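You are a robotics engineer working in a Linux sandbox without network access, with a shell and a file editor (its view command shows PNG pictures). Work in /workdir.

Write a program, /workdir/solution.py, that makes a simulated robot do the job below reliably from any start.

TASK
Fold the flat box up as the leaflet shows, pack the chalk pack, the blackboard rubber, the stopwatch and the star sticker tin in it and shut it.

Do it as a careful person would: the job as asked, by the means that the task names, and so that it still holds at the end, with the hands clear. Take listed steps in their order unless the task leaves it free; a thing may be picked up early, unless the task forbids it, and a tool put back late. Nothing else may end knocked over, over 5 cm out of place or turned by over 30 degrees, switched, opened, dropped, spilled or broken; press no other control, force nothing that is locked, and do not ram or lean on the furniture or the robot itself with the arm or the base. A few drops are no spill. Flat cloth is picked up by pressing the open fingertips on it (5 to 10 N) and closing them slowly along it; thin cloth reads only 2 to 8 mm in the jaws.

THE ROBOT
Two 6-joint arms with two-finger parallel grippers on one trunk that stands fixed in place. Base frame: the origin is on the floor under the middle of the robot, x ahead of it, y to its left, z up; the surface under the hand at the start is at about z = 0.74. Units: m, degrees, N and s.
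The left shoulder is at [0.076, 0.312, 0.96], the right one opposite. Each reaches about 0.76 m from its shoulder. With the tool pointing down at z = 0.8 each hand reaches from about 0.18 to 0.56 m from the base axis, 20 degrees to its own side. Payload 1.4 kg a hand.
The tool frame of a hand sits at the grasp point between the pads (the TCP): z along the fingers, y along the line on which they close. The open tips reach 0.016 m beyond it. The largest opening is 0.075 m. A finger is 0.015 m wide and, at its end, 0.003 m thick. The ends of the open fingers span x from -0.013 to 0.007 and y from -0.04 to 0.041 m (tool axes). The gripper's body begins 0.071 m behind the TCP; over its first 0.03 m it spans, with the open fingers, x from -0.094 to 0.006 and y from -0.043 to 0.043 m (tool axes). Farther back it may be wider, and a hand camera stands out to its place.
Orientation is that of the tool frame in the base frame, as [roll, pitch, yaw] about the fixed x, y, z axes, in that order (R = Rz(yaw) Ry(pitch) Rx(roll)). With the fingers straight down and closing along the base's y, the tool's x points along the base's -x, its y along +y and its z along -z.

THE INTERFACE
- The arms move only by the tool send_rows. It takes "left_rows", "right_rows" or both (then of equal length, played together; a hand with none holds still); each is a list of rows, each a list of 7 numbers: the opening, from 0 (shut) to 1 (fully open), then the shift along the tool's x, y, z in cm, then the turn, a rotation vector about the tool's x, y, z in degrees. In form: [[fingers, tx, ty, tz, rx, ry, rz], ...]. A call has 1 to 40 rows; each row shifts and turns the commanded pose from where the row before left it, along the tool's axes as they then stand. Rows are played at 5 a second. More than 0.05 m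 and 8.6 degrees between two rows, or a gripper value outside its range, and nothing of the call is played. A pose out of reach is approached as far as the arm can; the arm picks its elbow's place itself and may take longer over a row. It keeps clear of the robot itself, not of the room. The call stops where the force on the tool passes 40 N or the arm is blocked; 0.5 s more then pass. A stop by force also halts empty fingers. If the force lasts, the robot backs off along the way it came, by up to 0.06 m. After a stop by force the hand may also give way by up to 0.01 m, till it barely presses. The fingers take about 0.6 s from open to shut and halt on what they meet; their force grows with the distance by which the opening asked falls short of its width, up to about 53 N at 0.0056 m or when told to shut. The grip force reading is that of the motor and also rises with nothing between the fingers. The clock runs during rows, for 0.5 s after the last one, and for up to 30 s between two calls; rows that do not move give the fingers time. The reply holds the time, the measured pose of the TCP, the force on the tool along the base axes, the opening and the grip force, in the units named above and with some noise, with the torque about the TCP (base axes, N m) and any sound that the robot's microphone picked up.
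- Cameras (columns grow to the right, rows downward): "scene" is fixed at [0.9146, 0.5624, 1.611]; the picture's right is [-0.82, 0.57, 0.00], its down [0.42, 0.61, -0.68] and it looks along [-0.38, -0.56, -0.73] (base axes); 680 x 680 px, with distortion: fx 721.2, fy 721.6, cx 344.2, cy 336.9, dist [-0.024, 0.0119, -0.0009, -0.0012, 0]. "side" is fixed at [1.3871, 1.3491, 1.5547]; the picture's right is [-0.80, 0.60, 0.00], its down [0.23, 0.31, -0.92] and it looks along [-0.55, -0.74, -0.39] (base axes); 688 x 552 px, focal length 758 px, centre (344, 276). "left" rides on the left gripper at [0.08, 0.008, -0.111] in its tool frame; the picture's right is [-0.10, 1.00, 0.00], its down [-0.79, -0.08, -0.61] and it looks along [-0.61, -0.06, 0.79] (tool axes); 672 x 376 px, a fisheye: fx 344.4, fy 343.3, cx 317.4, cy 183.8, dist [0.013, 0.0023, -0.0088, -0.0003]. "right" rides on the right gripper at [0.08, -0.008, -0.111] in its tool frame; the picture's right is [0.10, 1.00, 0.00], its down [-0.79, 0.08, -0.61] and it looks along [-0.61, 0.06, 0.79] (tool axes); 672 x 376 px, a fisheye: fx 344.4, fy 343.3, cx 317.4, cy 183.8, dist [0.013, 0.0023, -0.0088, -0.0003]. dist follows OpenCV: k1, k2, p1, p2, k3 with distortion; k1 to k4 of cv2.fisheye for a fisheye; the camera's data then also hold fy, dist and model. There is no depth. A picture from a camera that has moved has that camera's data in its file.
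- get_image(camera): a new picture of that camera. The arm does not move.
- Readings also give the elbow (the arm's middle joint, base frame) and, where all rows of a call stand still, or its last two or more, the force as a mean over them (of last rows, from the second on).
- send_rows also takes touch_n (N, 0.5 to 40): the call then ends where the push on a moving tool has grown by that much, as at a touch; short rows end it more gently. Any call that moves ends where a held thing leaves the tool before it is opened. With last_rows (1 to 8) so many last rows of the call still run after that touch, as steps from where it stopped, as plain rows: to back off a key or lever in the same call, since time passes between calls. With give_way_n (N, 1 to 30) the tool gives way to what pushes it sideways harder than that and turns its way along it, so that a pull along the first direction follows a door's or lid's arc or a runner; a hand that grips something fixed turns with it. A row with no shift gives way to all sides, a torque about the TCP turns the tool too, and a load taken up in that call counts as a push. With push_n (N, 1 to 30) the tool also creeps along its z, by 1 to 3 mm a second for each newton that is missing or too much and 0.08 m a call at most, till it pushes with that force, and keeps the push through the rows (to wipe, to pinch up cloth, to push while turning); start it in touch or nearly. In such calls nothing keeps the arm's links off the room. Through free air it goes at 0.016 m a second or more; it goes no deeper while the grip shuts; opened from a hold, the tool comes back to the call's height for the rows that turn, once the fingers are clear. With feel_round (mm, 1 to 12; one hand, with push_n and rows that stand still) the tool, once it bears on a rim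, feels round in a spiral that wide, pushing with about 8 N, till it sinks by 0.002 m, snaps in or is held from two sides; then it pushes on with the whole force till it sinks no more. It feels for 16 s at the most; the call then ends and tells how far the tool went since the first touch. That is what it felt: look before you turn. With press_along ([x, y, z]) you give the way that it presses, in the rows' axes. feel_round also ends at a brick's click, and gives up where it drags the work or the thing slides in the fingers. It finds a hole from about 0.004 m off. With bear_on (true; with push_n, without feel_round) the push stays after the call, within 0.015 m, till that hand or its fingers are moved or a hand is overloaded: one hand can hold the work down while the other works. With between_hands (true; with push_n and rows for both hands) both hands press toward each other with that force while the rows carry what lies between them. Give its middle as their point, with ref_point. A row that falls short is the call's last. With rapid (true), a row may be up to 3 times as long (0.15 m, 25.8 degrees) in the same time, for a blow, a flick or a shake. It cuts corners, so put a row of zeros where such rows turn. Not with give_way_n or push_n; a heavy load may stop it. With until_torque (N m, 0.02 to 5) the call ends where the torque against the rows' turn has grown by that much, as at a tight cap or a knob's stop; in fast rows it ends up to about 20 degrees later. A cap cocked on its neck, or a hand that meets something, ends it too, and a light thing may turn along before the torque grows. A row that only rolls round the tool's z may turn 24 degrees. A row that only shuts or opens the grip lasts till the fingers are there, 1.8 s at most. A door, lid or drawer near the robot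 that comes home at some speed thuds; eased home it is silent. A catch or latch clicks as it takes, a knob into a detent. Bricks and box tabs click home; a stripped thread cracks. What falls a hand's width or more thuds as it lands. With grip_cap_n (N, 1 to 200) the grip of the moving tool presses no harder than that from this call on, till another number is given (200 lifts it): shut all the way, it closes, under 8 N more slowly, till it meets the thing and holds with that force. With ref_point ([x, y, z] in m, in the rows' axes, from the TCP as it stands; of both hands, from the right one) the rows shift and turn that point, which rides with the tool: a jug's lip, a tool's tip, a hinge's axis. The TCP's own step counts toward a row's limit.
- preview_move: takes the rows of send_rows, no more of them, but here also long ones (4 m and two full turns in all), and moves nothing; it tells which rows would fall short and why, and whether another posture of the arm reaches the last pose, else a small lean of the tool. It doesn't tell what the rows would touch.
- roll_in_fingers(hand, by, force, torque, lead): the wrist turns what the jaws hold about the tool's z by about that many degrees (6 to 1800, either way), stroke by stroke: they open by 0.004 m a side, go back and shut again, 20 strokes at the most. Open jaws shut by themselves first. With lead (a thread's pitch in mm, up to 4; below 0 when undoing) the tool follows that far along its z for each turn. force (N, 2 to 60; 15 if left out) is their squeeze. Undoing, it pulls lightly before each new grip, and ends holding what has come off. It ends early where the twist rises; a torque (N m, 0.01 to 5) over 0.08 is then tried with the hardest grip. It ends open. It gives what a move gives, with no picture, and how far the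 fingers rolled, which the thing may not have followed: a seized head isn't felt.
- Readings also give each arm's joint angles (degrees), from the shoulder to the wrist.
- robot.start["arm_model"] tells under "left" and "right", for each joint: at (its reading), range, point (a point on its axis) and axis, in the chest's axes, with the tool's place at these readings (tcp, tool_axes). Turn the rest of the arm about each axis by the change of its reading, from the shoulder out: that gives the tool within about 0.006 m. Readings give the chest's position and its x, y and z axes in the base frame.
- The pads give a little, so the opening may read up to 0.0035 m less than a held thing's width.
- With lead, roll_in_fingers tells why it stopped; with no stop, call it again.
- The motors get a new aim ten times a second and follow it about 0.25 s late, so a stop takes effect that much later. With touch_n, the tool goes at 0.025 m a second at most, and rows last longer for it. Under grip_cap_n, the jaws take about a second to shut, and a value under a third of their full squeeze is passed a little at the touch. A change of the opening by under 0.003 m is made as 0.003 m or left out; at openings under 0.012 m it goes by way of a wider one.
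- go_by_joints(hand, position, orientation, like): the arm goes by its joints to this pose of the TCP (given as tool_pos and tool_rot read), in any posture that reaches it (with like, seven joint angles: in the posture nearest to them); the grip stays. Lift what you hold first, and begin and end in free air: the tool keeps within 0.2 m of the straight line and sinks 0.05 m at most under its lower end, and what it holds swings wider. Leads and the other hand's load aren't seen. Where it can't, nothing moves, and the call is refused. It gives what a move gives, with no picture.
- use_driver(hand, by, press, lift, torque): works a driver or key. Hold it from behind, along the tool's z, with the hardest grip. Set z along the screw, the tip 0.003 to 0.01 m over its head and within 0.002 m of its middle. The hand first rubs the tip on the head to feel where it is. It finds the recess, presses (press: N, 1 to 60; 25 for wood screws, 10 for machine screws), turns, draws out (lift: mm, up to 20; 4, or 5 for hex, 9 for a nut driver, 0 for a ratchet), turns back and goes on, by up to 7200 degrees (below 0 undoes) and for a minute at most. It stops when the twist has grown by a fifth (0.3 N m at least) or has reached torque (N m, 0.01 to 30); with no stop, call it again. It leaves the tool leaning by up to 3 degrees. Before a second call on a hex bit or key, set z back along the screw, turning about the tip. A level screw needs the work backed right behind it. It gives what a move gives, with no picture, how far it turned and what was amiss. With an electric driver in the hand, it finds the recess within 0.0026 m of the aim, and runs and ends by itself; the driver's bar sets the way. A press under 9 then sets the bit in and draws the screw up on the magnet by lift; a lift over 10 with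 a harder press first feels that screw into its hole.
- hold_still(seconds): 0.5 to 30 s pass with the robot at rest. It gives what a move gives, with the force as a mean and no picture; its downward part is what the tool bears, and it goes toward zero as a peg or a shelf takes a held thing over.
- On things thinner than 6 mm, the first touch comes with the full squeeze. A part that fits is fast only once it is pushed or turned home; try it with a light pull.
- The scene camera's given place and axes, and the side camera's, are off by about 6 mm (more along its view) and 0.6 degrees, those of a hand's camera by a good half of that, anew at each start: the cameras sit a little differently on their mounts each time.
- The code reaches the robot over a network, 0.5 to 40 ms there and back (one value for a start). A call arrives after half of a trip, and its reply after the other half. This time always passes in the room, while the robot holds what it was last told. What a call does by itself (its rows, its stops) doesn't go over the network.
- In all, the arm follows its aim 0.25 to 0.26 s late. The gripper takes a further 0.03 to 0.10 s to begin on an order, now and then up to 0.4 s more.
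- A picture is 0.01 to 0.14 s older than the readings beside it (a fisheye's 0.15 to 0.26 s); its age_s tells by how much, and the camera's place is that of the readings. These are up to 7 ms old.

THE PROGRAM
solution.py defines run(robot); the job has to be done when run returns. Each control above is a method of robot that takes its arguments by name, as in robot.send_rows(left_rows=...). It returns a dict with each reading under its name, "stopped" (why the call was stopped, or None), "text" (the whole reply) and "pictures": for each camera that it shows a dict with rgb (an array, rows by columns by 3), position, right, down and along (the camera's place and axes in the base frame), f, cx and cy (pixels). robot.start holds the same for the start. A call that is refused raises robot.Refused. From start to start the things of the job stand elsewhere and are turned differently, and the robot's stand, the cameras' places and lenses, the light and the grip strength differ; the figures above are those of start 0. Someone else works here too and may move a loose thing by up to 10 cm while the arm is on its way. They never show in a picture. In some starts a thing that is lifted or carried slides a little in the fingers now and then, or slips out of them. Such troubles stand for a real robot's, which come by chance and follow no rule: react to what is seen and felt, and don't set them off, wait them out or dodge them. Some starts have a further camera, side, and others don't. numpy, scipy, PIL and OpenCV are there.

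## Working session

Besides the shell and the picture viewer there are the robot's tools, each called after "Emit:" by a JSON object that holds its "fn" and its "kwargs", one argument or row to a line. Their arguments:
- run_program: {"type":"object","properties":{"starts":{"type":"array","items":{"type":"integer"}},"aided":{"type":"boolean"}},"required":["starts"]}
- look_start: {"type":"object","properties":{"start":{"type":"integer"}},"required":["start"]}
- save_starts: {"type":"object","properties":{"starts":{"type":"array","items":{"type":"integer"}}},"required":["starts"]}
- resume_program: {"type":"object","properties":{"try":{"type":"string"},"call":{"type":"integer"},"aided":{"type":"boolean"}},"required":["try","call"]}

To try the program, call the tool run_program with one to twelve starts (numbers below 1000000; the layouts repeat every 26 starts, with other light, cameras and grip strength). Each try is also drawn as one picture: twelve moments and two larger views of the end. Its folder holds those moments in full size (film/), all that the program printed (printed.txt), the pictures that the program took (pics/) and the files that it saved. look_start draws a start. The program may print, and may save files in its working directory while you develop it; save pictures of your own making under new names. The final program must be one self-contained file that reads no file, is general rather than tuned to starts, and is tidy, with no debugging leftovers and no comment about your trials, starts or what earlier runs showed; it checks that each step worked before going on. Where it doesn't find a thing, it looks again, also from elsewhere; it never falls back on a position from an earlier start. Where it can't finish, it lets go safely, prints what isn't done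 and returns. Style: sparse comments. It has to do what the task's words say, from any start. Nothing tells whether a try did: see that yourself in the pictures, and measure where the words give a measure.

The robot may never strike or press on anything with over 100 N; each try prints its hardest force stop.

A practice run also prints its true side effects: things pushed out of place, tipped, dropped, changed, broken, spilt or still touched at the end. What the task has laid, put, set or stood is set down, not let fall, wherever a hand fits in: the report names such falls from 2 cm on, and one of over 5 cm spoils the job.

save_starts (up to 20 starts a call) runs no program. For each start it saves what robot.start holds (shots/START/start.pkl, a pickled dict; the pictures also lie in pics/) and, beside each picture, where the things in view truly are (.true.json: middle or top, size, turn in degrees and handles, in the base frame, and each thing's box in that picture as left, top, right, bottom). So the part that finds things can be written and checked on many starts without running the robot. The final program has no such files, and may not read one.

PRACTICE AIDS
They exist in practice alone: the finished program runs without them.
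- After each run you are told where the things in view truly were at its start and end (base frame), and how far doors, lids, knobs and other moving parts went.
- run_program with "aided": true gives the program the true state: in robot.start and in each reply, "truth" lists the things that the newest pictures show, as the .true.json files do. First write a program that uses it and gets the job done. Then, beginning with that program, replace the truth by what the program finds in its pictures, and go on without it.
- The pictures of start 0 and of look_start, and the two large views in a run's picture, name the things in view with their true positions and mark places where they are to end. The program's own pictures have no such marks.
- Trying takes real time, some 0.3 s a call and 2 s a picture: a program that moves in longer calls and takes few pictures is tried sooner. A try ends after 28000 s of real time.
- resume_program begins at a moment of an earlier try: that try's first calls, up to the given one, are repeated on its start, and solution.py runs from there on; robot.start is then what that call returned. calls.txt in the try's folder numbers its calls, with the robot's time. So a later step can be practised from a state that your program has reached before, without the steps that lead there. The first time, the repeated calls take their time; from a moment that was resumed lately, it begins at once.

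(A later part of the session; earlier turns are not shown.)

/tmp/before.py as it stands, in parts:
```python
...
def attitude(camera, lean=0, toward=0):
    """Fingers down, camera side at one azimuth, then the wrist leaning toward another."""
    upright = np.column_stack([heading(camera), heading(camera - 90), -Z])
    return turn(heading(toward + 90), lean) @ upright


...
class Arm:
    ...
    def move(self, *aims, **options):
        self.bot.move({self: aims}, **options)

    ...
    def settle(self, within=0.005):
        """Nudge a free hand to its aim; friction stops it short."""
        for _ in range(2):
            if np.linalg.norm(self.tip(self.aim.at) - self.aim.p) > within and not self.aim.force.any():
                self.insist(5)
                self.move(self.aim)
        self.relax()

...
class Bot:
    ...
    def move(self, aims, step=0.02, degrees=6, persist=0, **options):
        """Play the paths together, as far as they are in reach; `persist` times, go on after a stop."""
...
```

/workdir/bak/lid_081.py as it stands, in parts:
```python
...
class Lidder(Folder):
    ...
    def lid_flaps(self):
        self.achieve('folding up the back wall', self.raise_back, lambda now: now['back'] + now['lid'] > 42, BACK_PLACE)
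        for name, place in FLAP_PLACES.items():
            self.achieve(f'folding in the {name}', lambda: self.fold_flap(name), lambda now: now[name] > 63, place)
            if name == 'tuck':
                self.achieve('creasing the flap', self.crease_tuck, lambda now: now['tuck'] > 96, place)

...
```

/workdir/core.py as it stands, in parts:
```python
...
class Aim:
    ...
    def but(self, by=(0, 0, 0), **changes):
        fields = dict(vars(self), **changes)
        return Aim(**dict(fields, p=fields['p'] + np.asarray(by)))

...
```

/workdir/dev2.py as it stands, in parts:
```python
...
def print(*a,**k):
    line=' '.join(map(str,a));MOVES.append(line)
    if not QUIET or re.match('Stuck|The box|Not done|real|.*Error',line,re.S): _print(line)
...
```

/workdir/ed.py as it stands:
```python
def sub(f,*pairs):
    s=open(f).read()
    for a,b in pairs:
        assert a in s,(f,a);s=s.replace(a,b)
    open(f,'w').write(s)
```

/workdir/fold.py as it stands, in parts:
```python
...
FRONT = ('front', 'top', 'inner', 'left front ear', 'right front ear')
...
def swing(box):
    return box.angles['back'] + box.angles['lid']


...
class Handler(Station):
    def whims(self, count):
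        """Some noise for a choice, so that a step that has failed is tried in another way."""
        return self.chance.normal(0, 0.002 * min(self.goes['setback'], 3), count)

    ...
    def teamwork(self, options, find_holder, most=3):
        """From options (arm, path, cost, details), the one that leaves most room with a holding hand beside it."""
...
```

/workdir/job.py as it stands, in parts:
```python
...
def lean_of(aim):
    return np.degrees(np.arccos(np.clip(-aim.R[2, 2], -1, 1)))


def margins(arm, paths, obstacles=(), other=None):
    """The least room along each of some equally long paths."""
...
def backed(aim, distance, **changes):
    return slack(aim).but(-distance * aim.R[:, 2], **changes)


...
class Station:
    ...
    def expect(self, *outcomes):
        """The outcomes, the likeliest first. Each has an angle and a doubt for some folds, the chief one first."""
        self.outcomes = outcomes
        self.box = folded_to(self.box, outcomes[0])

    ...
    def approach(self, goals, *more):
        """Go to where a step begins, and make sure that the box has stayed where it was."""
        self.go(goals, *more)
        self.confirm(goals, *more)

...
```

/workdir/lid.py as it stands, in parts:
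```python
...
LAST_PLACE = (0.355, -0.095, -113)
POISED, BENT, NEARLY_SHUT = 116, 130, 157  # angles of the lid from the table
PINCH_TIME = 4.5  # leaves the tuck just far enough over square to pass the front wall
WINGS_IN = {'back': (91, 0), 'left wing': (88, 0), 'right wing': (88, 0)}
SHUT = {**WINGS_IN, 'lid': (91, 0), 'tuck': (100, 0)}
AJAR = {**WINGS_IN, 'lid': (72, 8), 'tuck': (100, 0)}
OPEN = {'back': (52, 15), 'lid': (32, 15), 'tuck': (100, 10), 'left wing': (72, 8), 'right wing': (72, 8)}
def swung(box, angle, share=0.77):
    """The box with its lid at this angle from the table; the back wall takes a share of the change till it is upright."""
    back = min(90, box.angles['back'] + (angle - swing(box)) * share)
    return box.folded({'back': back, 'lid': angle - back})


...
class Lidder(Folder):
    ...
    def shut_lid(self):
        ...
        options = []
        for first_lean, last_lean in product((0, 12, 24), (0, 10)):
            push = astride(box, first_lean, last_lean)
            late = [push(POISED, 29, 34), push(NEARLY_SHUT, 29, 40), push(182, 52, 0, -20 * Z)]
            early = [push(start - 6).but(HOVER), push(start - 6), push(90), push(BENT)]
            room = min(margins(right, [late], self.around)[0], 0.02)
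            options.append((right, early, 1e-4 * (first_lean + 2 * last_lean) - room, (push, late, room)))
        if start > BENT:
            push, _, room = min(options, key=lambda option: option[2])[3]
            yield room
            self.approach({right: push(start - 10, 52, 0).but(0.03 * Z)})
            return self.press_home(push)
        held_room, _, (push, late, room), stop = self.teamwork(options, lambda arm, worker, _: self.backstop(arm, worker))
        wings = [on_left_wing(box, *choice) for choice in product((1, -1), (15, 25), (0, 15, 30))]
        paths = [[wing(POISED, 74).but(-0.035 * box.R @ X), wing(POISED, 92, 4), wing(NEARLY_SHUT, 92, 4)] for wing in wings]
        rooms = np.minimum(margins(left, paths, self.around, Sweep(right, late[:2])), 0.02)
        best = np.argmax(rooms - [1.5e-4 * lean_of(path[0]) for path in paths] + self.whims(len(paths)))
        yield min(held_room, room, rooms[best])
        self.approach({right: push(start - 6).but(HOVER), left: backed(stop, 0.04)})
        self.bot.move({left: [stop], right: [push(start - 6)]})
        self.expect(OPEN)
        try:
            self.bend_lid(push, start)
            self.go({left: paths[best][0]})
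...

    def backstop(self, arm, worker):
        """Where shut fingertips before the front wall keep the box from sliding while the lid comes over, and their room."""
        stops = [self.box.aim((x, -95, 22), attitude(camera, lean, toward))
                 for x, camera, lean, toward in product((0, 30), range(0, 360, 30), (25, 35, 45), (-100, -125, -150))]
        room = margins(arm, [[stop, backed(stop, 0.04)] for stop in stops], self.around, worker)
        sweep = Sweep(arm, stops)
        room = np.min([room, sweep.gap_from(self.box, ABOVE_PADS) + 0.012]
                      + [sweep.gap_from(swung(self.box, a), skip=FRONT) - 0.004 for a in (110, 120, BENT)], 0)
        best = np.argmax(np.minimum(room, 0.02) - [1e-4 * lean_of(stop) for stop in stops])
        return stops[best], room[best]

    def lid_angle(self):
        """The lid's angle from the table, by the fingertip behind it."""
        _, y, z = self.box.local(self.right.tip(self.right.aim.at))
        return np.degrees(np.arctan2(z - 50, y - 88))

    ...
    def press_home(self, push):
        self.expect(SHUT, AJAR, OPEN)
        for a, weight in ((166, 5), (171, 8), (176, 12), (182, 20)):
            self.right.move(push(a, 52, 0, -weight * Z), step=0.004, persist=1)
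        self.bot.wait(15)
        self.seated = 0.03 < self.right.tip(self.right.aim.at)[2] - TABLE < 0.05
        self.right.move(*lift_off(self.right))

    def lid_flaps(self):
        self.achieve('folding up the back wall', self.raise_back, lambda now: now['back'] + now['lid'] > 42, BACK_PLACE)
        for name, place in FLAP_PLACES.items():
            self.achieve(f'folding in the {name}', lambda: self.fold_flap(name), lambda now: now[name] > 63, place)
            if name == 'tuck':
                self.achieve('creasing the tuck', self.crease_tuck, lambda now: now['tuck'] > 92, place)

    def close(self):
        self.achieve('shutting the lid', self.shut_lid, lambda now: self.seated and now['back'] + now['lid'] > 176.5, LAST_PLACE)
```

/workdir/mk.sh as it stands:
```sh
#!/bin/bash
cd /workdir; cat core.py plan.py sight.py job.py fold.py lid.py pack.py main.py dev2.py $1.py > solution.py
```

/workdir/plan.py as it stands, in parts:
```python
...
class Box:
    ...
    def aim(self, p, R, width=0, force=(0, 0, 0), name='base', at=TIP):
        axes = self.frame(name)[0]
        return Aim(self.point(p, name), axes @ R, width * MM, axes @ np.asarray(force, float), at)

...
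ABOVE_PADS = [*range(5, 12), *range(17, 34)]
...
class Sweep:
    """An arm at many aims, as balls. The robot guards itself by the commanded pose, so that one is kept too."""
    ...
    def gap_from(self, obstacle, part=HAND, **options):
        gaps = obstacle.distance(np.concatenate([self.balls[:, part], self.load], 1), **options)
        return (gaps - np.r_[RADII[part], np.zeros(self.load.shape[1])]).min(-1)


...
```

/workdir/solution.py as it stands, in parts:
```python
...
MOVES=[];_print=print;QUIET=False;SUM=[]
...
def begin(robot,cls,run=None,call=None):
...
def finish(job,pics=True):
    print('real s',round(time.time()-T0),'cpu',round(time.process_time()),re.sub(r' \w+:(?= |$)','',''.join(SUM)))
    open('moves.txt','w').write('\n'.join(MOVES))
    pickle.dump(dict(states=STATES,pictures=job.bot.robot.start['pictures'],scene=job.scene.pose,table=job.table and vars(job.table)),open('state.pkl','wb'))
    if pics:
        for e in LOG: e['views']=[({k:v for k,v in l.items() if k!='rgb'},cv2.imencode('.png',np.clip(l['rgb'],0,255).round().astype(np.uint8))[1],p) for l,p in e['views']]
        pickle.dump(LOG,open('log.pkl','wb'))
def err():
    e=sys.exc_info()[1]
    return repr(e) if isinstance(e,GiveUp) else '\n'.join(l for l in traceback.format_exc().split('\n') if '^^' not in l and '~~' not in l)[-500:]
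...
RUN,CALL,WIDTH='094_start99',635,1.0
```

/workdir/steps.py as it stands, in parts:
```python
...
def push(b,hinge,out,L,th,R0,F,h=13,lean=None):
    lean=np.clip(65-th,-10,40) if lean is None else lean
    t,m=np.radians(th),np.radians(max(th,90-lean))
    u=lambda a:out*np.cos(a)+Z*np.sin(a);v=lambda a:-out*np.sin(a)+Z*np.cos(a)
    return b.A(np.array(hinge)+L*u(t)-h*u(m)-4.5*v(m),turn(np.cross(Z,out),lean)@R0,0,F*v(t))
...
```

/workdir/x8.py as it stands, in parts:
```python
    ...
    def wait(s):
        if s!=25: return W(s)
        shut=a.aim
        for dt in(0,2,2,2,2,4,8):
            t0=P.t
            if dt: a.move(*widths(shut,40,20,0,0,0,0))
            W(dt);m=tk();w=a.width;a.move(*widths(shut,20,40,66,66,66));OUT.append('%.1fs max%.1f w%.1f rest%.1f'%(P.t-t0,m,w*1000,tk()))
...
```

View /workdir/runs/106_start99/film.png

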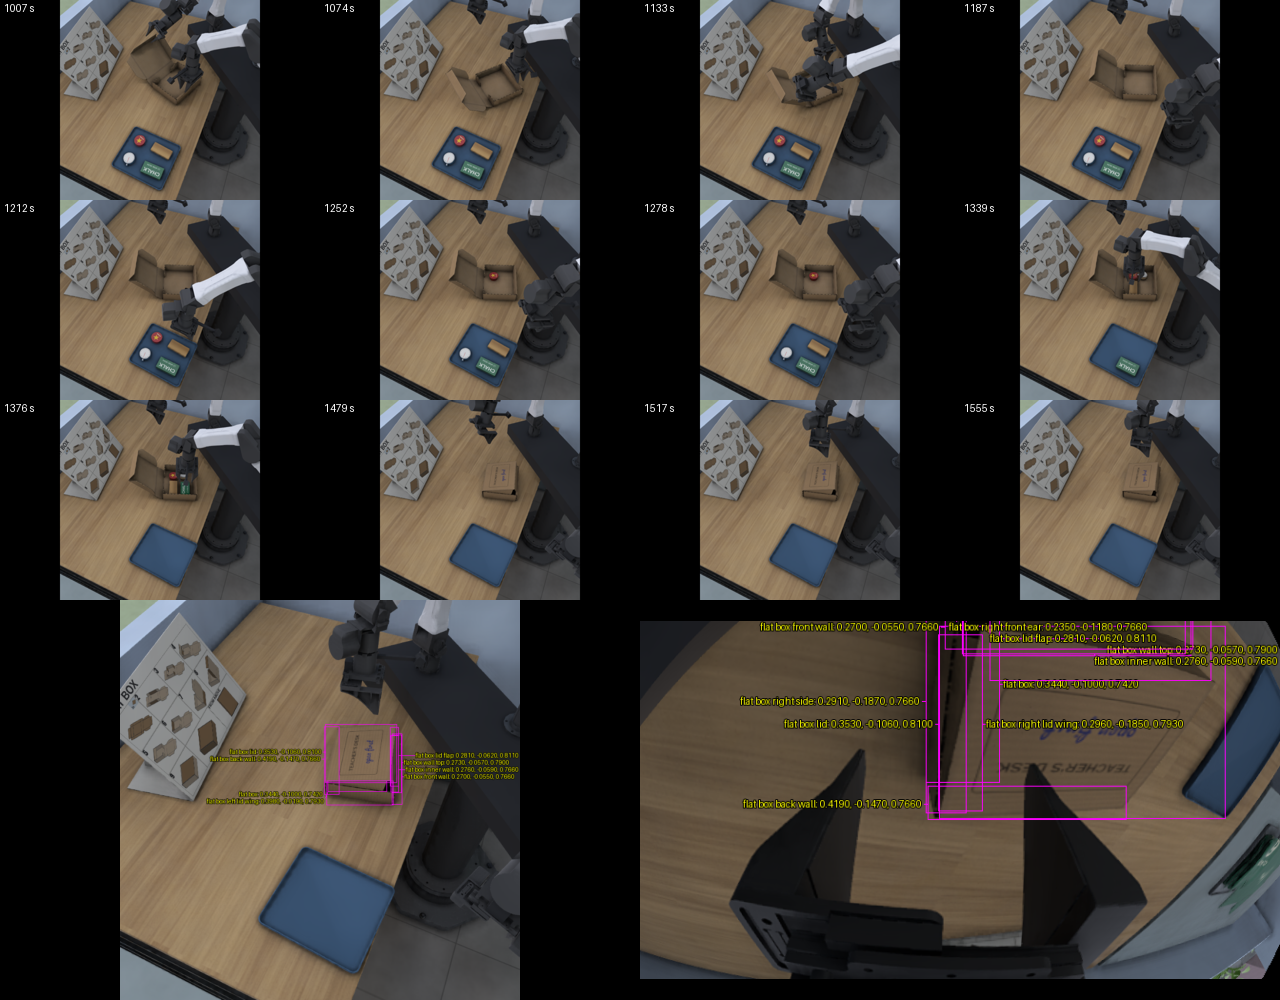

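```bash
cd /workdir && sed -n 70,170p job.py; grep -n "def take" -A60 fold.py | head -150; cat dev2.py | head -90; tail -25 runs/108_start99/moves.txt | cut -c1-170
```

```text
        self.table = self.tray = self.kept_free = None
        self.hazards = []  # where a box that is lost from sight may be
        self.outcomes, self.goes = [{}], Counter()
        self.chance = np.random.default_rng(0)

    def other(self, arm):
        return self.right if arm is self.left else self.left

    @property
    def around(self):
        return [thing for thing in (self.table, self.tray and Grown(self.tray, 0.012)) if thing] + self.hazards

    def go(self, goals, *more):
        berth = 0
        for chance in (None, self.chance, self.chance, self.chance):
            try:
                if travel(self.bot, goals, [self.box, *self.around, *more], berth, chance):
                    return
            except Short as reason:
                self.note(reason)
                berth = 0.03
        raise Again('no free way for the arms')

    def note(self, *what):
        pass

    def view(self, camera):
        return self.cameras[camera].view(self.bot.call('get_image', camera=camera)['pictures'][camera])

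    def scene_view(self):
        view = self.view('scene')
        view.pose = self.scene.pose
        return view

    def hand_view(self, arm):
        self.bot.wait(0.5)
        view = self.view(arm.name)
        view.joints = arm.joints_of(view.pose)
        view.pose = arm.camera(view.joints, arm.errors)
        return view

    def in_sight(self, arm, aims, points):
        """How many of the points the hand's camera has in its picture, clear of the fingers, at each aim."""
        lens, counts = self.lenses[arm], []
        for aim in aims:
            pose = aim.tcp + aim.R @ arm.mount[0], aim.R @ arm.mount[1]
            u, v = (lens.project(points, pose) / lens.rgb.shape[1::-1]).T
            near = np.linalg.norm(points - pose[0], axis=1) < 0.45
            counts.append((near & (np.abs(u - 0.5) < 0.47) & (v > 0.03) & (v < 0.7)).sum())
        return np.array(counts)

    def viewpoints(self, arm, points, height=0.08):
        """Poses from which the hand's camera shows a good part of the points, the best first."""
        aims = []
        for _ in range(700):
            p = np.r_[points.mean(0)[:2] + self.chance.uniform(-0.22, 0.22, 2), TABLE + height + self.chance.uniform(0, 0.11)]
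            aims.append(Aim(p, attitude(*self.chance.uniform(0, [360, 35, 360])), 0 if len(arm.load) else SPAN))
        free = margins(arm, [[aim] for aim in aims], [Grown(thing, 0.015) for thing in [self.box, *self.around]]) > 0.022
        aims = [aim for aim, ok in zip(aims, free) if ok and aim.p[0] > 0.2]
        counts = self.in_sight(arm, aims, points)
        return [aims[i] for i in np.argsort(-counts) if counts[i] > 0.45 * counts.max()]

    def stand_aside(self, points, arms=None):
        """Park the arms where they hide least of the points from the scene camera."""
        eye, goals = self.scene.pose[0], {}
        for arm in arms or self.arms:
            places = parking(arm)[:3]
            balls = Sweep(arm, places).balls
            shadows = eye + (balls - eye) * ((eye[2] - TABLE) / (eye[2] - balls[..., 2:]))
            hidden = (np.linalg.norm(shadows[:, :, None] - points, axis=-1).min(1) < 0.07).mean(1)
            there = np.array([np.linalg.norm(place.p - arm.aim.p) < 0.01 for place in places])
            goals[arm] = places[np.argmin(hidden + [0.04, 0, 0.06] - 0.07 * there)]
        self.go(goals)

    def chart(self, views):
        self.table = Table(views, self.box, self.tray)
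        self.right.wall = min(self.right.wall, self.table.right_end - 0.035)

    def find_blank(self):
        """Look for the flat blank with the scene camera, and with the hands' if that fails."""
        views = [self.scene]
        for attempt in range(5):
            if attempt:
                arm = self.arms[attempt % 2]
                self.go({arm: parking(arm)[1 + attempt // 2].but(R=natural(arm, parking(arm)[1 + attempt // 2].p))})
                views.append(self.hand_view(arm))
            else:
                self.stand_aside(edge_points(self.box))
                views.append(self.scene_view())
            box = search_roughly(views[-1], Box([0.4, 0, TABLE], 0), 0.36, range(0, 360, 2))
            if Fix(views[-1].moved(), box).good:
                self.box, self.tray = box, TRAY.at((0.5, 0.1, TABLE), 0).found(views, 0.55)[0]
                self.chart(views)
                return views
        raise GiveUp('the flat box is nowhere to be seen')

    def tour(self, arm, count=9):
        """Picture the flat blank from postures that differ as much as they can."""
        aims = self.viewpoints(arm, edge_points(self.box))
        joints = np.array([inverse(arm.side, aim.tcp, aim.R)[0] for aim in aims]) * [2, 1.5, 1.5, 1, 1.3, 0.6]
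        chosen = [0] if aims else []
48:def take(arm, grip, press=0):
49-    arm.move(grip, step=0.012, grip_cap_n=200)
50-    arm.settle(0.007)
51-    arm.move(*widths(grip, *np.linspace(0.7 * grip.width / MM, 0, 4), 0), grip.but(width=0, force=-press * Z))
52-    arm.busy = True
53-    if arm.width < 0.0012:
54-        raise Again('the fingers are empty')
55-
56-
57-def let_go(arm, width=30, distance=0.055):
58-    aim, arm.busy = slack(arm.aim), False
59-    arm.move(aim, *widths(aim, 0.4 * width, 0.8 * width, width, width), backed(aim, distance, width=width * MM), persist=1)
60-
61-
62-class Handler(Station):
63-    def whims(self, count):
64-        """Some noise for a choice, so that a step that has failed is tried in another way."""
65-        return self.chance.normal(0, 0.002 * min(self.goes['setback'], 3), count)
66-
67-    def holder(self, arm, worker, spots, boxes, force):
68-        """The best way for a shut hand to press one of the spots while the other arm is at work, and its room."""
69-        leans = [(0, 0), *product((15, 30, 42), range(0, 360, 45))]
70-        turns = np.array([attitude(camera, *lean) for camera in range(0, 360, 30) for lean in leans])
71-        aims = [Aim(p, R, 0, -force * Z) for p in self.box.point([(*spot, 3) for spot in spots])
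72-                for R in turns[inverse(arm.side, p - turns @ TIP, turns)[1] > 0] if self.table.support(p) > 0.008]
73-        if not aims:
74-            return None, -1
75-        room = margins(arm, [[aim] for aim in aims], self.around, worker)
76-        order = np.argsort([0.0003 * lean_of(aim) for aim in aims] - np.minimum(room, 0.025))[:400]
77-        aims = [aims[i] for i in order]
78-        room = margins(arm, [[aim, slack(aim).but(HOVER)] for aim in aims], boxes + self.around, worker)
79-        best = np.argmax(np.minimum(room, 0.025) - [0.0003 * lean_of(aim) for aim in aims])
80-        return aims[best], room[best]
81-
82-    def teamwork(self, options, find_holder, most=3):
83-        """From options (arm, path, cost, details), the one that leaves most room with a holding hand beside it."""
84-        room = np.zeros(len(options))
85-        for arm in self.arms:
86-            own = [i for i, option in enumerate(options) if option[0] is arm]
87-            if own:
88-                room[own] = np.minimum(margins(arm, [options[i][1] for i in own], self.around), 0.02)
89-        best, costs = (-np.inf, None), [option[2] for option in options] + self.whims(len(options))
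90-        for i in np.argsort(costs - room)[:most]:
91-            (arm, path, _, details), cost = options[i], costs[i]
92-            if room[i] - cost > best[0]:
93-                hold, hold_room = find_holder(self.other(arm), Sweep(arm, path), path[-1].p)
94-                self.note(arm.name, room[i], hold_room, cost)
95-                least = min(room[i], hold_room)
96-                best = max(best, (least - cost, (least, arm, details, hold)), key=lambda b: b[0])
97-        return best[1]
98-
99-    def with_spot_held(self, options, spots, boxes, force):
100-        return self.teamwork(options, lambda arm, worker, _: self.holder(arm, worker, spots, boxes, force))
101-
102-    def front_grips(self):
103-        return [self.box.aim((x, -83, 24), attitude(camera, lean, 0), 36)
104-                for x, camera, lean in product(range(-75, 76, 25), (0, 180), (-45, -35, -20, 0, 20, 35, 45))]
105-
106-    def front_holder(self, arm, worker, boxes=()):
107-        grips = self.front_grips()
108-        room = margins(arm, [[grip, backed(grip, 0.05)] for grip in grips], self.around, worker)

import pickle,os,sys,time,traceback
SHORT={'left side':'Ls','right side':'Rs','left front ear':'LF','right front ear':'RF','left back ear':'LB','right back ear':'RB','front':'F','inner':'I','back':'B','lid':'lid','tuck':'tk','left wing':'Lw','right wing':'Rw'}
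LONG={'front':'front wall','top':'wall top','inner':'inner wall','back':'back wall','tuck':'lid flap','left wing':'left lid wing','right wing':'right lid wing'}
I=lambda v:'('+','.join('%d'%round(x) for x in v)+')'
class Proxy:
    def __init__(s,robot): s.robot,s.start,s.Refused,s.n,s.truth,s.fresh,s.t=robot,robot.start,robot.Refused,0,{},set(),0;s.take(robot.start)
    def take(s,r):
        s.t=r.get('time_s',s.t)
        if r.get('truth'): s.fresh={x['name'] for x in r['truth']};s.truth.update({x['name']:x for x in r['truth']})
    def __getattr__(s,k):
        def f(**kw):
            s.n+=1;t0=time.time();r=getattr(s.robot,k)(**kw);TIMES[k]+=time.time()-t0;s.take(r)
            for c,p in r.get('pictures',{}).items(): p['n']=s.n
            if k in('send_rows','hold_still') and JOB[0] and JOB[0].table and kw.get('seconds',9)>2: say('  .',arms=[a for a in JOB[0].arms if a.name+'_rows' in kw or a.busy],reply=r)
            return r
        return f
TIMES=Counter();T0=time.time();JOB=[None];VERBOSE=False;LOG=[];STATES={};SEEN=set()
def true_box(P):
    t=P.truth;fb=t['flat box'];yaw=fb['yaw']
    if {'flat box back wall','flat box front wall'}<=P.fresh:
        d=np.array(t['flat box back wall']['pivot'])-t['flat box front wall']['pivot'];yaw=np.degrees(np.arctan2(d[1],d[0]))-90
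    a={k:t['flat box '+LONG.get(k,k)]['now'] for k in NAMES if 'flat box '+LONG.get(k,k) in t};a['inner']=a['top']=(a.get('inner',0)+a.get('top',0))/2
    return Box([*fb['centre'][:2],.74],yaw).folded(a)
def say(tag,arms=(),reply=None,show=None):
    job=JOB[0];P=job.bot.robot;b=job.box;out=f'{tag} #{P.n} t{P.t:.0f}'
    if 'flat box' in P.truth:
        T=true_box(P);out+=f" d{I(b.local(T.origin)[:2])}{wrap(T.yaw-b.yaw):+.0f}"+(f" tilt{P.truth['flat box']['tilt']}" if P.truth['flat box']['tilt']>1 else '')
        for k in SHORT:
            fresh='flat box '+LONG.get(k,k) in P.fresh
            if reply is not None:
                if fresh and abs(T.angles[k]-b.angles[k])>3: out+=f' {SHORT[k]}={T.angles[k]:.0f}'
            elif k in(show or()) or fresh and abs(T.angles[k]-b.angles[k])>3.5: out+=f" {SHORT[k]}={b.angles[k]:.0f}/{T.angles[k]:.0f}{'' if fresh else '?'}"
    else: out+=' '+I([*b.origin[:2]*1000,b.yaw])+''.join(f' {SHORT[k]}={b.angles[k]:.0f}' for k in show or())
    if reply is not None:
        old=job.bot.reply;job.bot.reply=reply
        if ' I=' in out or ' F=' in out: out+=' T%.0f'%P.truth.get('flat box wall top',{}).get('now',-1)
        for h in arms: out+=f" |{h.name[0]} {I(b.local(h.tip(h.aim.at)))}{'e'+I(b.R.T@e*1000) if np.linalg.norm(e:=h.tip(h.aim.at)-h.aim.p)>.005 and h.aim.p[2]<.8 else ''} F{I(b.R.T@h.read('ft_force'))} w{1000*h.width:.0f}"
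        job.bot.reply=old
        out+=''.join(' '+l[:60] for l in reply['text'].split('\n') if 'click' in l or 'thud' in l or 'stopped' in l)
    if reply is not None: out=re.sub(r' (LF|RF|Ls|Rs)=(8[7-9]|9[0-5])| t\d+','',out).replace('stopped in row','STOP')
    if reply is None or VERBOSE: print(out)
    else: MOVES.append(out)
MOVES=[];_print=print;QUIET=False;SUM=[]
def print(*a,**k):
    line=' '.join(map(str,a));MOVES.append(line)
    if not QUIET or re.match('Stuck|The box|Not done|real|.*Error',line,re.S): _print(line)
def snapshot(job):
    d={k:v for k,v in vars(job).items() if k not in('hazards','bot','arms','left','right','lenses','scene','table')}
    d['cameras']={k:c.woods for k,c in job.cameras.items()}
    d['tray']=job.tray and(job.tray.origin,job.tray.yaw)
    return pickle.dumps(plain(dict(job=d,arms=[{k:v for k,v in vars(a).items() if k!='bot'} for a in job.arms],n=job.bot.robot.n)))
def plain(x):
    if isinstance(x,Box): return ('Box',x.origin,x.yaw,x.angles)
    if isinstance(x,Aim): return ('Aim',vars(x))
    if isinstance(x,Grown): return None
    if isinstance(x,Thing): return ('Thing',[k for k,v in THINGS().items() if v.colour is x.colour][0],x.origin,x.yaw)
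    if isinstance(x,dict): return {k:plain(v) for k,v in x.items()}
    if isinstance(x,list): return [plain(v) for v in x]
    return x
THINGS=lambda:{'tray':TRAY,**globals().get('ITEMS',{})}
def rich(x):
    if isinstance(x,tuple) and x and isinstance(x[0],str):
        return Box(*x[1:]) if x[0]=='Box' else Aim(**x[1]) if x[0]=='Aim' else THINGS()[x[1]].at(*x[2:]) if x[0]=='Thing' else x
    if isinstance(x,dict): return {k:rich(v) for k,v in x.items()}
    if isinstance(x,list): return [rich(v) for v in x]
    return x
LASTROWS=[0]
def instrument(cls):
    hb=View.hidden_by;View.hidden_by=lambda v,*b:(setattr(v,'balls',b),hb(v,*b))[1]
    rows=Bot.rows
    def rows2(s,p): LASTROWS[0]=rows(s,p);return LASTROWS[0]
    Bot.rows=rows2
    look,survey,achieve,trk=cls.look,cls.survey,cls.achieve,track
    def track2(views,box,doubts):
        r=trk(views,box,doubts);track2.last=f'v{len(views)} s{r[2]:.2f}'
        P=JOB[0].bot.robot
        LOG.append(dict(n=P.n,views=[(v.lens,v.pose) for v in views],balls=[getattr(v,'balls',None) for v in views],prior=plain(box),doubts=dict(doubts),truth='flat box' in P.truth and plain(true_box(P)),fresh=set(P.fresh)));return r
    globals()['track']=track2
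    def look2(s,*a,**k):
        d=s.outcomes[0];r=look(s,*a,**k);say('  look '+track2.last+' '+I([*s.box.origin[:2]*1000,wrap(s.box.yaw)]),show=d);STATES[s.bot.robot.n]=snapshot(s);return r
    def survey2(s):
        survey(s);say('survey '+I([*s.box.origin[:2]*1000,s.box.yaw]));STATES[s.bot.robot.n]=snapshot(s)
    def achieve2(s,what,*a,**k):
        if not a[1](s.box.angles): print(what,'at',I([*s.box.origin[:2]*1000,s.box.yaw]))
        SUM.append(' '+''.join(x[0] for x in what.split()[-3:] if x not in('the','in','up'))+':')
        try: return achieve(s,what,*a,**k)
        finally: SUM.append('!'*(s.goes['setback']-1))
    for nm in('carry','drag','slide_tray'): setattr(cls,nm,(lambda f,c:lambda s,g:(SUM.append(c),f(s,g))[1])(getattr(cls,nm),nm[0]))
    cls.look,cls.survey,cls.achieve=look2,survey2,achieve2
  . #945 d(2,11)-1 Rw=70 |r (101,252,132) F(3,-7,0) w60
  . #949 d(2,11)-1 Rw=70 |l (-1,-94,22) F(-3,-2,1) w0 |r (69,261,65) F(0,3,2) w60
  . #951 d(3,9)-2 lid=40 |r (69,17,130) F(-1,5,1) w60
  . #952 d(3,9)-2 lid=40 |r (69,17,129) F(-1,4,1) w60
  . #954 d(3,9)-2 |r (67,43,143) F(1,-3,-1) w60
  . #956 d(3,9)-2 lid=31 |l (-19,-104,55) F(4,3,-2) w0 |r (67,43,143) F(0,-4,-1) w60
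  . #958 d(3,9)-1 B=86 lid=31 |l (-183,-108,202) F(0,0,-4) w0 |r (67,43,143) F(1,-4,-1) w60
  . #960 d(3,9)-2 B=86 lid=31 |l (-146,22,159) F(-1,-13,-3) w0 |r (67,44,143) F(1,-3,0) w60
  . #962 d(3,9)-2 B=86 lid=30 |l (-108,27,144) F(-3,-6,-1) w0 |r (68,43,145) F(-2,6,-1) w51
  . #964 d(5,5)-2 B=86 lid=30 Lw=90 Rw=96 |l (-96,27,146) F(-2,3,1) w0 |r (68,42,145) F(2,4,0) w44
  . #966 d(7,3)-4 B=90 lid=30 Lw=91 Rw=96 |l (-97,3,131) F(0,12,2) w0 |r (70,27,138) F(1,6,1) w44
  . #968 d(7,2)-4 B=90 lid=36 Lw=92 Rw=98 |l (-95,-1,128) F(-2,10,2) w0 |r (70,18,130) F(0,3,2) w44
  . #970 d(8,0)-5 lid=43 Lw=93 Rw=100 |l (-94,-10,116) F(-1,7,0) w0 |r (69,8,120) F(2,4,0) w44
  . #972 d(8,-1)-5 lid=49 Lw=93 Rw=99 |l (-94,-17,105) F(-2,11,1) w0 |r (68,1,112) F(0,5,1) w48
  . #974 d(8,-1)-5 lid=56 Lw=94 Rw=101 |l (-94,-24,91) F(-1,8,-1) w0 |r (68,-5,102) F(1,4,3) w48
  . #976 d(8,-1)-5 lid=63 Lw=94 Rw=99 |l (-94,-28,76) F(-2,7,-1) w0 |r (68,-12,91) F(3,1,6) w51
  . #978 d(8,-1)-5 B=90 lid=70 Lw=88 Rw=88 |l (-159,-28,95) F(1,-1,-2) w0 |r (70,-12,81) F(0,0,2) w51
  . #980 d(8,-1)-5 lid=76 |r (70,-15,71) F(-1,1,4) w51
  . #982 d(8,-1)-5 lid=84 |r (72,-17,59) F(-1,1,4) w51
  . #984 d(8,-1)-5 |r (78,-19,47)e(10,0,-13) F(1,1,9) w51
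  . #986 d(8,-1)-5 |r (79,-20,45)e(11,0,-4) F(2,-1,26) w51
  . #987 d(8,-1)-5 |r (78,-20,45)e(10,0,-3) F(2,0,24) w51
  . #989 d(8,-1)-5 |r (70,-19,116) F(0,-1,-3) w51
  look v3 s0.54 (342,-96,-117) #994 t1412 d(5,10)-1 B=91/90 lid=92/92 tk=100/97 Lw=88/88 Rw=88/88
real s 588 cpu 41  lw:c sst:cs!
```

```bash
cd /workdir && sed -n 90,140p dev2.py; head -3 runs/106_start99/calls.txt; grep -nE "^ *(1030|1031|1032|1033)\b" runs/106_start99/calls.txt | cut -c1-150; tail -2 runs/106_start99/calls.txt | cut -c1-150; grep -n "def achieve" -A48 fold.py; grep -n "def lift_off" -A8 fold.py; cat main.py
```

```text
    cls.look,cls.survey,cls.achieve=look2,survey2,achieve2
    def note(s,*w):
        if isinstance(w[0],Short):
            k=min(int(n) for n in re.findall(r'fall short\D*(\d+)',str(w[0])))-1;row=LASTROWS[0][min(k,len(LASTROWS[0])-1)]
            w=(re.sub(r'would fall short|the arm would|; short.*','',str(w[0])),[(I(np.degrees(v[1]['q'])),round(1000*Sweep(a,[v[1]['aim']]).room[0]),round(1000*Sweep(a,[v[1]['aim']]).gap_to(Sweep(s.other(a),[s.other(a).aim]))[0])) for a,v in row.items()],[I(np.degrees(a.q)) for a in s.arms])
        if 0: w=(re.sub(r'row \d+.*?\(|; no clear.*|; another.*','',str(w[0])),'gap',float(Sweep(s.left,[s.left.aim]).gap_to(Sweep(s.right,[s.right.aim]))[0]),'room',[round(1000*Sweep(a,[a.aim]).room[0]) for a in s.arms],[I(np.degrees(a.q)) for a in s.arms])
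        if w[0] in globals().get('ITEMS',()) and len(w)==2: return MOVES.append('    %s %.2f'%w)
        if w[0] in('left','right'): return MOVES.append('    '+' '.join(str(round(1000*x) if isinstance(x,(float,np.floating)) else x) for x in w))
        note0(s,*w)
    cls.note=note
    note0=lambda s,*w:print('   ',*[round(1000*x) if isinstance(x,(float,np.floating)) else str(x)[:200] for x in w])
def begin(robot,cls,run=None,call=None):
    instrument(cls);P=Proxy(robot)
    if run:
        import glob;d=pickle.load(open(glob.glob(f'/workdir/runs/{run}*/state.pkl')[0],'rb'));st=rich(pickle.loads(d['states'][call]));STATES.update({k:v for k,v in d['states'].items() if k<=call})
        P.n=call;first=robot.start if 'left_tool_pos' in robot.start else P.hold_still(seconds=.5)
        P.start=dict(first,pictures=d['pictures']);job=cls(P);cams=job.cameras;vars(job).update(st['job']);[setattr(cams[k],'woods',w) for k,w in st['job'].get('cameras',{}).items()];job.cameras=cams;job.outcomes=[{}];job.goes=Counter(job.goes);job.tray=TRAY.at(*st['job']['tray']);job.scene.pose=d['scene']
        job.table=Table.__new__(Table);vars(job.table).update(d['table'])
        for a,v in zip(job.arms,st['arms']): vars(a).update(v)
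    else: job=cls(P)
    JOB[0]=job;return job
def finish(job,pics=True):
    print('real s',round(time.time()-T0),'cpu',round(time.process_time()),re.sub(r' \w+:(?= |$)','',''.join(SUM)))
    open('moves.txt','w').write('\n'.join(MOVES))
    pickle.dump(dict(states=STATES,pictures=job.bot.robot.start['pictures'],scene=job.scene.pose,table=job.table and vars(job.table)),open('state.pkl','wb'))
    if pics:
        for e in LOG: e['views']=[({k:v for k,v in l.items() if k!='rgb'},cv2.imencode('.png',np.clip(l['rgb'],0,255).round().astype(np.uint8))[1],p) for l,p in e['views']]
        pickle.dump(LOG,open('log.pkl','wb'))
def err():
    e=sys.exc_info()[1]
    return repr(e) if isinstance(e,GiveUp) else '\n'.join(l for l in traceback.format_exc().split('\n') if '^^' not in l and '~~' not in l)[-500:]
1 0.3 s preview_move
2 2.4 s send_rows
3 2.4 s preview_move
1030:1030 1444.5 s get_image
1031:1031 1445.5 s hold_still
1032:1032 1445.5 s get_image
1033:1033 1450.1 s preview_move
1147 1555.2 s hold_still
1148 1555.2 s get_image
240:    def achieve(self, what, step, done, place, tries=6):
241-        """Repeat a step till the pictures show it done. A step first yields the room that its plan leaves, then acts."""
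242-        moves = snags = self.goes['setback'] = 0
243-        while not done(self.box.angles):
244-            if tries == 0:
245-                raise GiveUp(what)
246-            try:
247-                goal = moves < 7 and swing(self.box) < 120 and self.better_place(step, place, snags)
248-                if goal:
249-                    moves, snags = moves + 1, 0
250-                    (self.carry if self.wall_grips() else self.drag)(goal)
251-                else:
252-                    tries -= 1
253-                    for room in step():
254-                        if room < -0.008:
255-                            raise Again('no room for the arms')
256-                    self.goes['setback'] += 1
257-            except Again as reason:
258-                self.note(reason)
259-                self.goes['setback'] += 1
260-                snags += 1
261-                self.free_hands()
262-            self.look()
263-
264-
265-# ---------------------------------------------------------------- sides, ears and front wall
266-
267-
268-class Folder(Handler):
269-    def lift_blank(self):
270-        """Pin the left side, get the blank up by its right edge, and so start both side creases."""
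271-        box, push = self.box, 11 + 2 * (self.goes['lift'] % 3)
272-
273-        def plan(camera, y):
274-            def outer(p, lean, force=(0, 0, 0), width=75):
275-                R = turn(Y, lean) @ attitude(camera)
276-                return box.aim(p, R, width, force, at=TIP + np.sign(R[0, 1]) * Y * width / 2 * MM)
277-
278-            def rim(angle, radius=252.3, over=0):
279-                return np.array([-101.5, y, MID]) + np.array([radius, over]) @ rising(angle)
280-
281-            def hooked(angle, width=75):
282-                lean, depth = np.interp(angle, [6, 58], [25, 32]), np.interp(angle, [6, 58], [24, 32])
283-                return outer(rim(angle, over=-1.5) - depth * rising(90 - lean)[0], lean, width=width)
284-
285-            butt = [outer((159, y, z), 3.5) for z in (60, 12, 4, 0)]
286-            butt += [outer((x, y, 0), 3.5, (-push * share, 0, -4))
287-                     for x, share in ((158, 0), (156, 0.2), (154, 0.4), (152, 0.7), (151, 1))]
288-            flick = [outer(rim(a, over=-1.5), 3.5 - min(0.7 * a, 23), np.array([-push, 1.5]) @ rising(a))
43:def lift_off(arm, height=0.07):
44-    aim, arm.busy = slack(arm.aim), False
45-    return [aim, aim.but(0.012 * Z), aim.but(height * Z)]
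46-
47-
48-def take(arm, grip, press=0):
49-    arm.move(grip, step=0.012, grip_cap_n=200)
50-    arm.settle(0.007)
51-    arm.move(*widths(grip, *np.linspace(0.7 * grip.width / MM, 0, 4), 0), grip.but(width=0, force=-press * Z))


# ---------------------------------------------------------------- the job


def do_job(job):
    stages = {'finding the flat box': job.prepare, 'folding its walls': job.walls, 'folding its lid': job.lid_flaps,
              'packing it': job.pack, 'shutting it': job.close}
    for i, stage in enumerate(stages.values()):
        try:
            stage()
        except Exception as reason:  # whatever it is, the hands have to let go
            print(f'Stuck at: {reason}. Not done: {", ".join(list(stages)[i:])}.')
            break
    else:
        print('The box is folded, packed and shut.')
    job.withdraw()
    if job.tray_home:
        print('Not done: putting the tray back.')


def run(robot):
    do_job(Packer(robot))
```

```bash
cd /workdir && python - <<'E'
from ed import sub
sub('lid.py',
("""            push, _, room = min(options, key=lambda option: option[2])[3]
            yield room
            self.approach({right: push(start - 10, 52, 0).but(0.03 * Z)})
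            return self.press_home(push)
""","""            push, _, room = min(options, key=lambda option: option[2])[3]
            bear = push(ON_WALL, 52, 0, -3 * Z)
            poke, poke_room = self.before_front(left, Sweep(right, [bear]), -62, 62, [box])
            yield min(room, poke_room)
            self.approach({right: push(start - 10, 52, 0).but(0.03 * Z), left: poke.but(-0.04 * box.R @ Y)})
            self.ease_in(bear, poke)
            return self.press_home(push)
"""),
("""        held_room, _, (push, late, room), stop = self.teamwork(options, lambda arm, worker, _: self.backstop(arm, worker))
""","""        held_room, _, (push, late, room), stop = self.teamwork(options, lambda arm, worker, _: self.backstop(arm, worker))
"""),
("""    def backstop(self, arm, worker):
        \"\"\"Where shut fingertips before the front wall keep the box from sliding while the lid comes over, and their room.\"\"\"
        stops = [self.box.aim((x, -95, 22), attitude(camera, lean, toward))
                 for x, camera, lean, toward in product((0, 30), range(0, 360, 30), (25, 35, 45), (-100, -125, -150))]
        room = margins(arm, [[stop, backed(stop, 0.04)] for stop in stops], self.around, worker)
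        sweep = Sweep(arm, stops)
        room = np.min([room, sweep.gap_from(self.box, ABOVE_PADS) + 0.012]
                      + [sweep.gap_from(swung(self.box, a), skip=FRONT) - 0.004 for a in (110, 120, BENT)], 0)
        best = np.argmax(np.minimum(room, 0.02) - [1e-4 * lean_of(stop) for stop in stops])
        return stops[best], room[best]
""","""    def from_front(self, y, z):
        return [self.box.aim((x, y, z), attitude(camera, lean, toward))
                for x, camera, lean, toward in product((0, 30), range(0, 360, 30), (25, 35, 45), (-100, -125, -150))]

    def backstop(self, arm, worker):
        \"\"\"Where shut fingertips before the front wall keep the box from sliding while the lid comes over, and their room.\"\"\"
        stops = self.from_front(-95, 22)
        room = margins(arm, [[stop, backed(stop, 0.04)] for stop in stops], self.around, worker)
        sweep = Sweep(arm, stops)
        room = np.min([room, sweep.gap_from(self.box, ABOVE_PADS) + 0.012]
                      + [sweep.gap_from(swung(self.box, a), skip=FRONT) - 0.004 for a in (110, 120, BENT)], 0)
        best = np.argmax(np.minimum(room, 0.02) - [1e-4 * lean_of(stop) for stop in stops])
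        return stops[best], room[best]

    def ease_in(self, push):
        \"\"\"Push the tuck off the top of the front wall while a fingertip bears on the lid.\"\"\"
        left, right, back = self.left, self.right, -0.04 * self.box.R @ Y
        bear, pokes = push(ON_WALL, 52, 0, -3 * Z), self.from_front(-62, 62)
        rooms = margins(left, [[poke.but(back), poke] for poke in pokes], self.around, Sweep(right, [bear]))
        best = np.argmax(np.minimum(rooms, 0.02) + [3e-4 * lean_of(poke) for poke in pokes] + self.whims(len(pokes)))
        yield rooms[best]
        poke = pokes[best]
        self.approach({right: push(swing(self.box) - 10, 52, 0).but(0.03 * Z), left: poke.but(back)})
        self.expect(AJAR, SHUT, OPEN)
        left.settle(0.003)
        right.move(bear, step=0.008)
        left.move(poke.but(force=2 * self.box.R @ Y), step=0.004)
        right.move(push(ON_WALL + 4, 52, 0, -4 * Z), step=0.004)
        left.move(poke.but(back), poke.but(1.5 * back + 0.04 * Z))
"""),
("""            push, _, room = min(options, key=lambda option: option[2])[3]
            bear = push(ON_WALL, 52, 0, -3 * Z)
            poke, poke_room = self.before_front(left, Sweep(right, [bear]), -62, 62, [box])
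            yield min(room, poke_room)
            self.approach({right: push(start - 10, 52, 0).but(0.03 * Z), left: poke.but(-0.04 * box.R @ Y)})
            self.ease_in(bear, poke)
            return self.press_home(push)
""","""            push = min(options, key=lambda option: option[2])[3][0]
            yield from self.ease_in(push)
            return self.press_home(push)
"""),
("POISED, BENT, NEARLY_SHUT = 116, 130, 157","POISED, BENT, NEARLY_SHUT, ON_WALL = 116, 130, 157, 166"),
("PINCH_TIME = 4.5","PINCH_TIME = 1.7"),
("now['tuck'] > 92","now['tuck'] > 96"),
("""        for a, weight in ((166, 5), (171, 8), (176, 12), (182, 20)):
            self.right.move(push(a, 52, 0, -weight * Z), step=0.004, persist=1)
        self.bot.wait(15)
""","""        for a, weight in ((ON_WALL, 5), (171, 8), (176, 12), (182, 20)):
            self.right.move(push(a, 52, 0, -weight * Z), step=0.004, persist=1)
            if self.lid_angle() < a - 10:
                break
        else:
            self.bot.wait(15)
"""),
)
E
python - <<'E'
import numpy as np
for y,z in((-13,75),(-14,73),(-14,71),(-13,65),(-15,71),(-17,59),(-19,47),(-20,45)): print(y,z,np.degrees(np.arctan2(z-50,y-88))%360)
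E
```

```text
-13 75 166.09731288577944
-14 73 167.2928864986834
-14 71 168.36636600105956
-13 65 171.55247275209155
-15 71 168.4762782961027
-17 59 175.10090754621226
-19 47 181.60600298928225
-20 45 182.6506896834218
```

```bash
cd /workdir && python - <<'E'
from ed import sub
sub('lid.py',
("""        for a, weight in ((ON_WALL, 5), (171, 8), (176, 12), (182, 20)):
            self.right.move(push(a, 52, 0, -weight * Z), step=0.004, persist=1)
            if self.lid_angle() < a - 10:
                break
        else:
            self.bot.wait(15)
""","""        for a, weight in ((ON_WALL, 5), (171, 8), (176, 12)):
            self.right.move(push(a, 52, 0, -weight * Z), step=0.004, persist=1)
        if self.lid_angle() > 172:
            self.right.move(push(182, 52, 0, -20 * Z), step=0.004, persist=1)
            self.bot.wait(15)
"""),
("return np.degrees(np.arctan2(z - 50, y - 88))","return np.degrees(np.arctan2(z - 50, y - 88)) % 360"),
)
E
cat > x9.py <<'E'
def run(robot):
    global QUIET
    job=begin(robot,Packer,RUN,CALL);QUIET=True
    try:
        job.close()
    except Exception: print(err())
    finally:
        finish(job,False)
        _print('\n'.join(MOVES[:45]))
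E
./mk.sh x9; echo "RUN,CALL='106_start99',1032" >> solution.py
```

```text
(no output)
```

Emit:
{"fn": "resume_program", "kwargs": {
  "try": "106_start99",
  "call": 1032,
  "aided": true
}}

```text
start 99: the program ran to its end; ended at 1547 s after 77 calls; force stops 0; side effects: desk tray was pushed out of place; desk watch was dropped, not set down; stopwatch was let fall 10 cm into its place; picture: runs/109_start99/film.png
truly, at the start (base frame, m): flat box middle [0.382, -0.114, 0.741], turned -128.0 degrees; chalk pack middle [0.654, 0.284, 0.754], turned -44.0 degrees; flat box inside top [0.383, -0.115, 0.743], turned -128.0 degrees; blackboard rubber middle [0.587, 0.219, 0.754], turned -51.0 degrees; stopwatch middle [0.732, 0.202, 0.753], turned -37.0 degrees; star sticker tin middle [0.661, 0.138, 0.753], turned -62.0 degrees; flat box front wall middle [0.294, -0.046, 0.741], turned to -0.0 degrees (shut 90.0, open 0.0); flat box right side middle [0.305, -0.214, 0.741], turned to 0.0 degrees (shut 90.0, open 0.0); flat box right front ear middle [0.216, -0.145, 0.741], turned to -0.0 degrees (shut 90.0, open 0.0); flat box wall top middle [0.272, -0.029, 0.741], turned to -0.0 degrees (shut 90.0, open 0.0); flat box inner wall middle [0.25, -0.013, 0.741], turned to -0.0 degrees (shut 90.0, open 0.0); flat box back wall middle [0.47, -0.182, 0.741], turned to -0.0 degrees (shut 90.0, open 0.0); flat box right back ear middle [0.393, -0.282, 0.741], turned to 0.0 degrees (shut 90.0, open 0.0); flat box left side middle [0.459, -0.015, 0.741], turned to 0.0 degrees (shut 90.0, open 0.0); flat box left front ear middle [0.37, 0.054, 0.741], turned to -0.0 degrees (shut 90.0, open 0.0); flat box left back ear middle [0.547,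 -0.082, 0.741], turned to 0.0 degrees (shut 90.0, open 0.0)
truly, at the end (base frame, m): flat box middle [0.347, -0.094, 0.741], turned -144.0 degrees; chalk pack middle [0.583, 0.294, 0.754], turned -45.0 degrees; blackboard rubber middle [0.511, 0.236, 0.754], turned -54.0 degrees; stopwatch middle [0.626, 0.204, 0.753], turned -44.0 degrees; star sticker tin middle [0.33, -0.155, 0.752], turned -137.0 degrees; flat box wall top middle [0.298, -0.027, 0.791], turned to 82.8 degrees (shut 90.0, open 0.0); flat box front wall middle [0.296, -0.024, 0.766], turned to 89.5 degrees (shut 90.0, open 0.0); flat box inner wall middle [0.3, -0.03, 0.767], turned to 96.3 degrees (shut 90.0, open 0.0); flat box right lid wing middle [0.269, -0.154, 0.768], turned to 87.9 degrees (shut 90.0, open 0.0); flat box right side middle [0.265, -0.154, 0.766], turned to 90.2 degrees (shut 90.0, open 0.0); flat box lid flap middle [0.303, -0.034, 0.764], turned to 93.4 degrees (shut 90.0, open 0.0); flat box right front ear middle [0.24, -0.069, 0.766], turned to 89.6 degrees (shut 90.0, open 0.0); flat box lid middle [0.35, -0.098, 0.787], turned to 91.9 degrees (shut 90.0, open 0.0); flat box right back ear middle [0.336, -0.205, 0.766], turned to 90.1 degrees (shut 90.0, open 0.0); flat box back wall middle [0.398, -0.164, 0.766], turned to 90.4 degrees (shut 90.0, open 0.0); flat box left lid wing middle [0.427, -0.039, 0.768], turned to 87.9 degrees (shut 90.0, open 0.0)
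truly, parts that move: flat box front wall turns from 90 (shut) to 0 (open) degrees: -0 at the start, -0 to 90 on the way, 89.5 at the end; flat box right side turns from 90 (shut) to 0 (open) degrees: 0 at the start, 0 to 90.3 on the way, 90.2 at the end; flat box right front ear turns from 90 (shut) to 0 (open) degrees: -0 at the start, -0 to 89.6 on the way, 89.6 at the end; flat box wall top turns from 90 (shut) to 0 (open) degrees: -0 at the start, -0 to 82.8 on the way, 82.8 at the end; flat box inner wall turns from 90 (shut) to 0 (open) degrees: -0 at the start, -0 to 98.8 on the way, 96.3 at the end; flat box back wall turns from 90 (shut) to 0 (open) degrees: -0 at the start, -0 to 90.5 on the way, 90.4 at the end; flat box right back ear turns from 90 (shut) to 0 (open) degrees: 0 at the start, 0 to 90.1 on the way, 90.1 at the end; flat box left side turns from 90 (shut) to 0 (open) degrees: 0 at the start, 0 to 90.2 on the way, 90.2 at the end
real s 489 cpu 15  sl:!
shutting the lid at (344,-96,242)
  . #1034 d(2,-4)-24 tk=93 |l (-14,-114,200) F(2,4,1) w0
  . #1036 d(2,-4)-24 tk=93 |l (-13,-117,70) F(-1,-1,2) w0
  . #1038 d(2,-4)-24 tk=93 |r (96,2,135) F(-1,0,-2) w53
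  . #1047 d(2,-4)-24 tk=93 |l (-12,-114,200) F(-1,0,-2) w0
  . #1049 d(2,-4)-24 tk=93 |l (-465,-257,200) F(3,-1,-1) w0
  . #1051 d(2,-4)-23 tk=93 |r (148,96,204) F(0,-2,-2) w53
  . #1054 d(1,9)-0 B=90 lid=74 tk=93 Lw=88 |r (-78,117,153) F(7,-2,-1) w75
  . #1058 d(0,8)-1 B=90 lid=74 tk=93 Lw=88 |l (-44,-138,163) F(1,-1,0) w75
  look v3 s0.77 (335,-91,-140) #1060 t1489 d(-1,8)-1 B=96/90 lid=69/74
    the box has moved
  . #1062 d(-1,8)-1 F=90 B=90 lid=74 T82 |l (-49,-149,190) F(0,1,-2) w75
  . #1064 d(-1,8)-1 F=90 B=90 lid=74 T82 |l (-50,-158,208) F(0,-3,-4) w75
  . #1066 d(-1,8)-1 F=90 B=90 lid=74 T82 |r (-75,113,182) F(3,-2,-4) w75
  . #1068 d(-1,8)-1 F=90 B=90 lid=74 T82 |r (-73,110,199) F(0,1,-1) w75
  look v3 s0.77 (335,-90,-140) #1073 t1500 d(0,8)-1 B=95/90 lid=70/74
  . #1075 d(0,8)-1 B=90 lid=74 |l (-255,-267,200) F(-1,1,0) w75
  . #1077 d(0,8)-1 B=90 lid=74 |l (-8,-119,70) F(-1,0,2) w0
  . #1079 d(0,8)-1 B=90 lid=74 |r (99,-1,136) F(-4,1,2) w52
  . #1083 d(0,8)-1 tk=93 |l (4,-111,59) F(2,-5,3) w0
  . #1085 d(0,8)-1 tk=93 |l (3,-110,58) F(2,-4,2) w0
  . #1087 d(-5,7)-1 tk=93 |r (75,-18,78) F(2,1,7) w52
  . #1089 d(-4,13)-4 lid=76 tk=105 |l (0,-74,59) F(-1,-2,0) w0
  . #1091 d(-5,15)-5 lid=80 tk=106 |r (74,-17,68) F(2,2,5) w52
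  . #1093 d(-5,14)-5 lid=80 tk=96 |l (1,-132,99) F(0,4,-2) w0
  . #1095 d(-4,13)-4 lid=80 tk=96 |r (82,-18,69) F(-1,-1,-2) w52
  . #1097 d(-4,13)-4 lid=87 tk=94 |r (82,-20,58) F(0,1,4) w52
  . #1099 d(2,14)-4 tk=93 |r (88,-19,47)e(20,1,-13) F(2,1,11) w52
  . #1101 d(2,14)-4 tk=94 |r (93,-20,42)e(25,0,-6) F(6,2,32) w51
  . #1102 d(1,14)-4 tk=95
  . #1104 d(-7,11)-4 tk=93 |r (70,-22,118) F(0,1,-4) w52
  look v3 s0.55 (340,-88,-142) #1109 t1547 d(-2,9)-1 B=91/90 lid=91/92 tk=100/93 Lw=87/88 Rw=88/88
real s 489 cpu 15  sl:!
```

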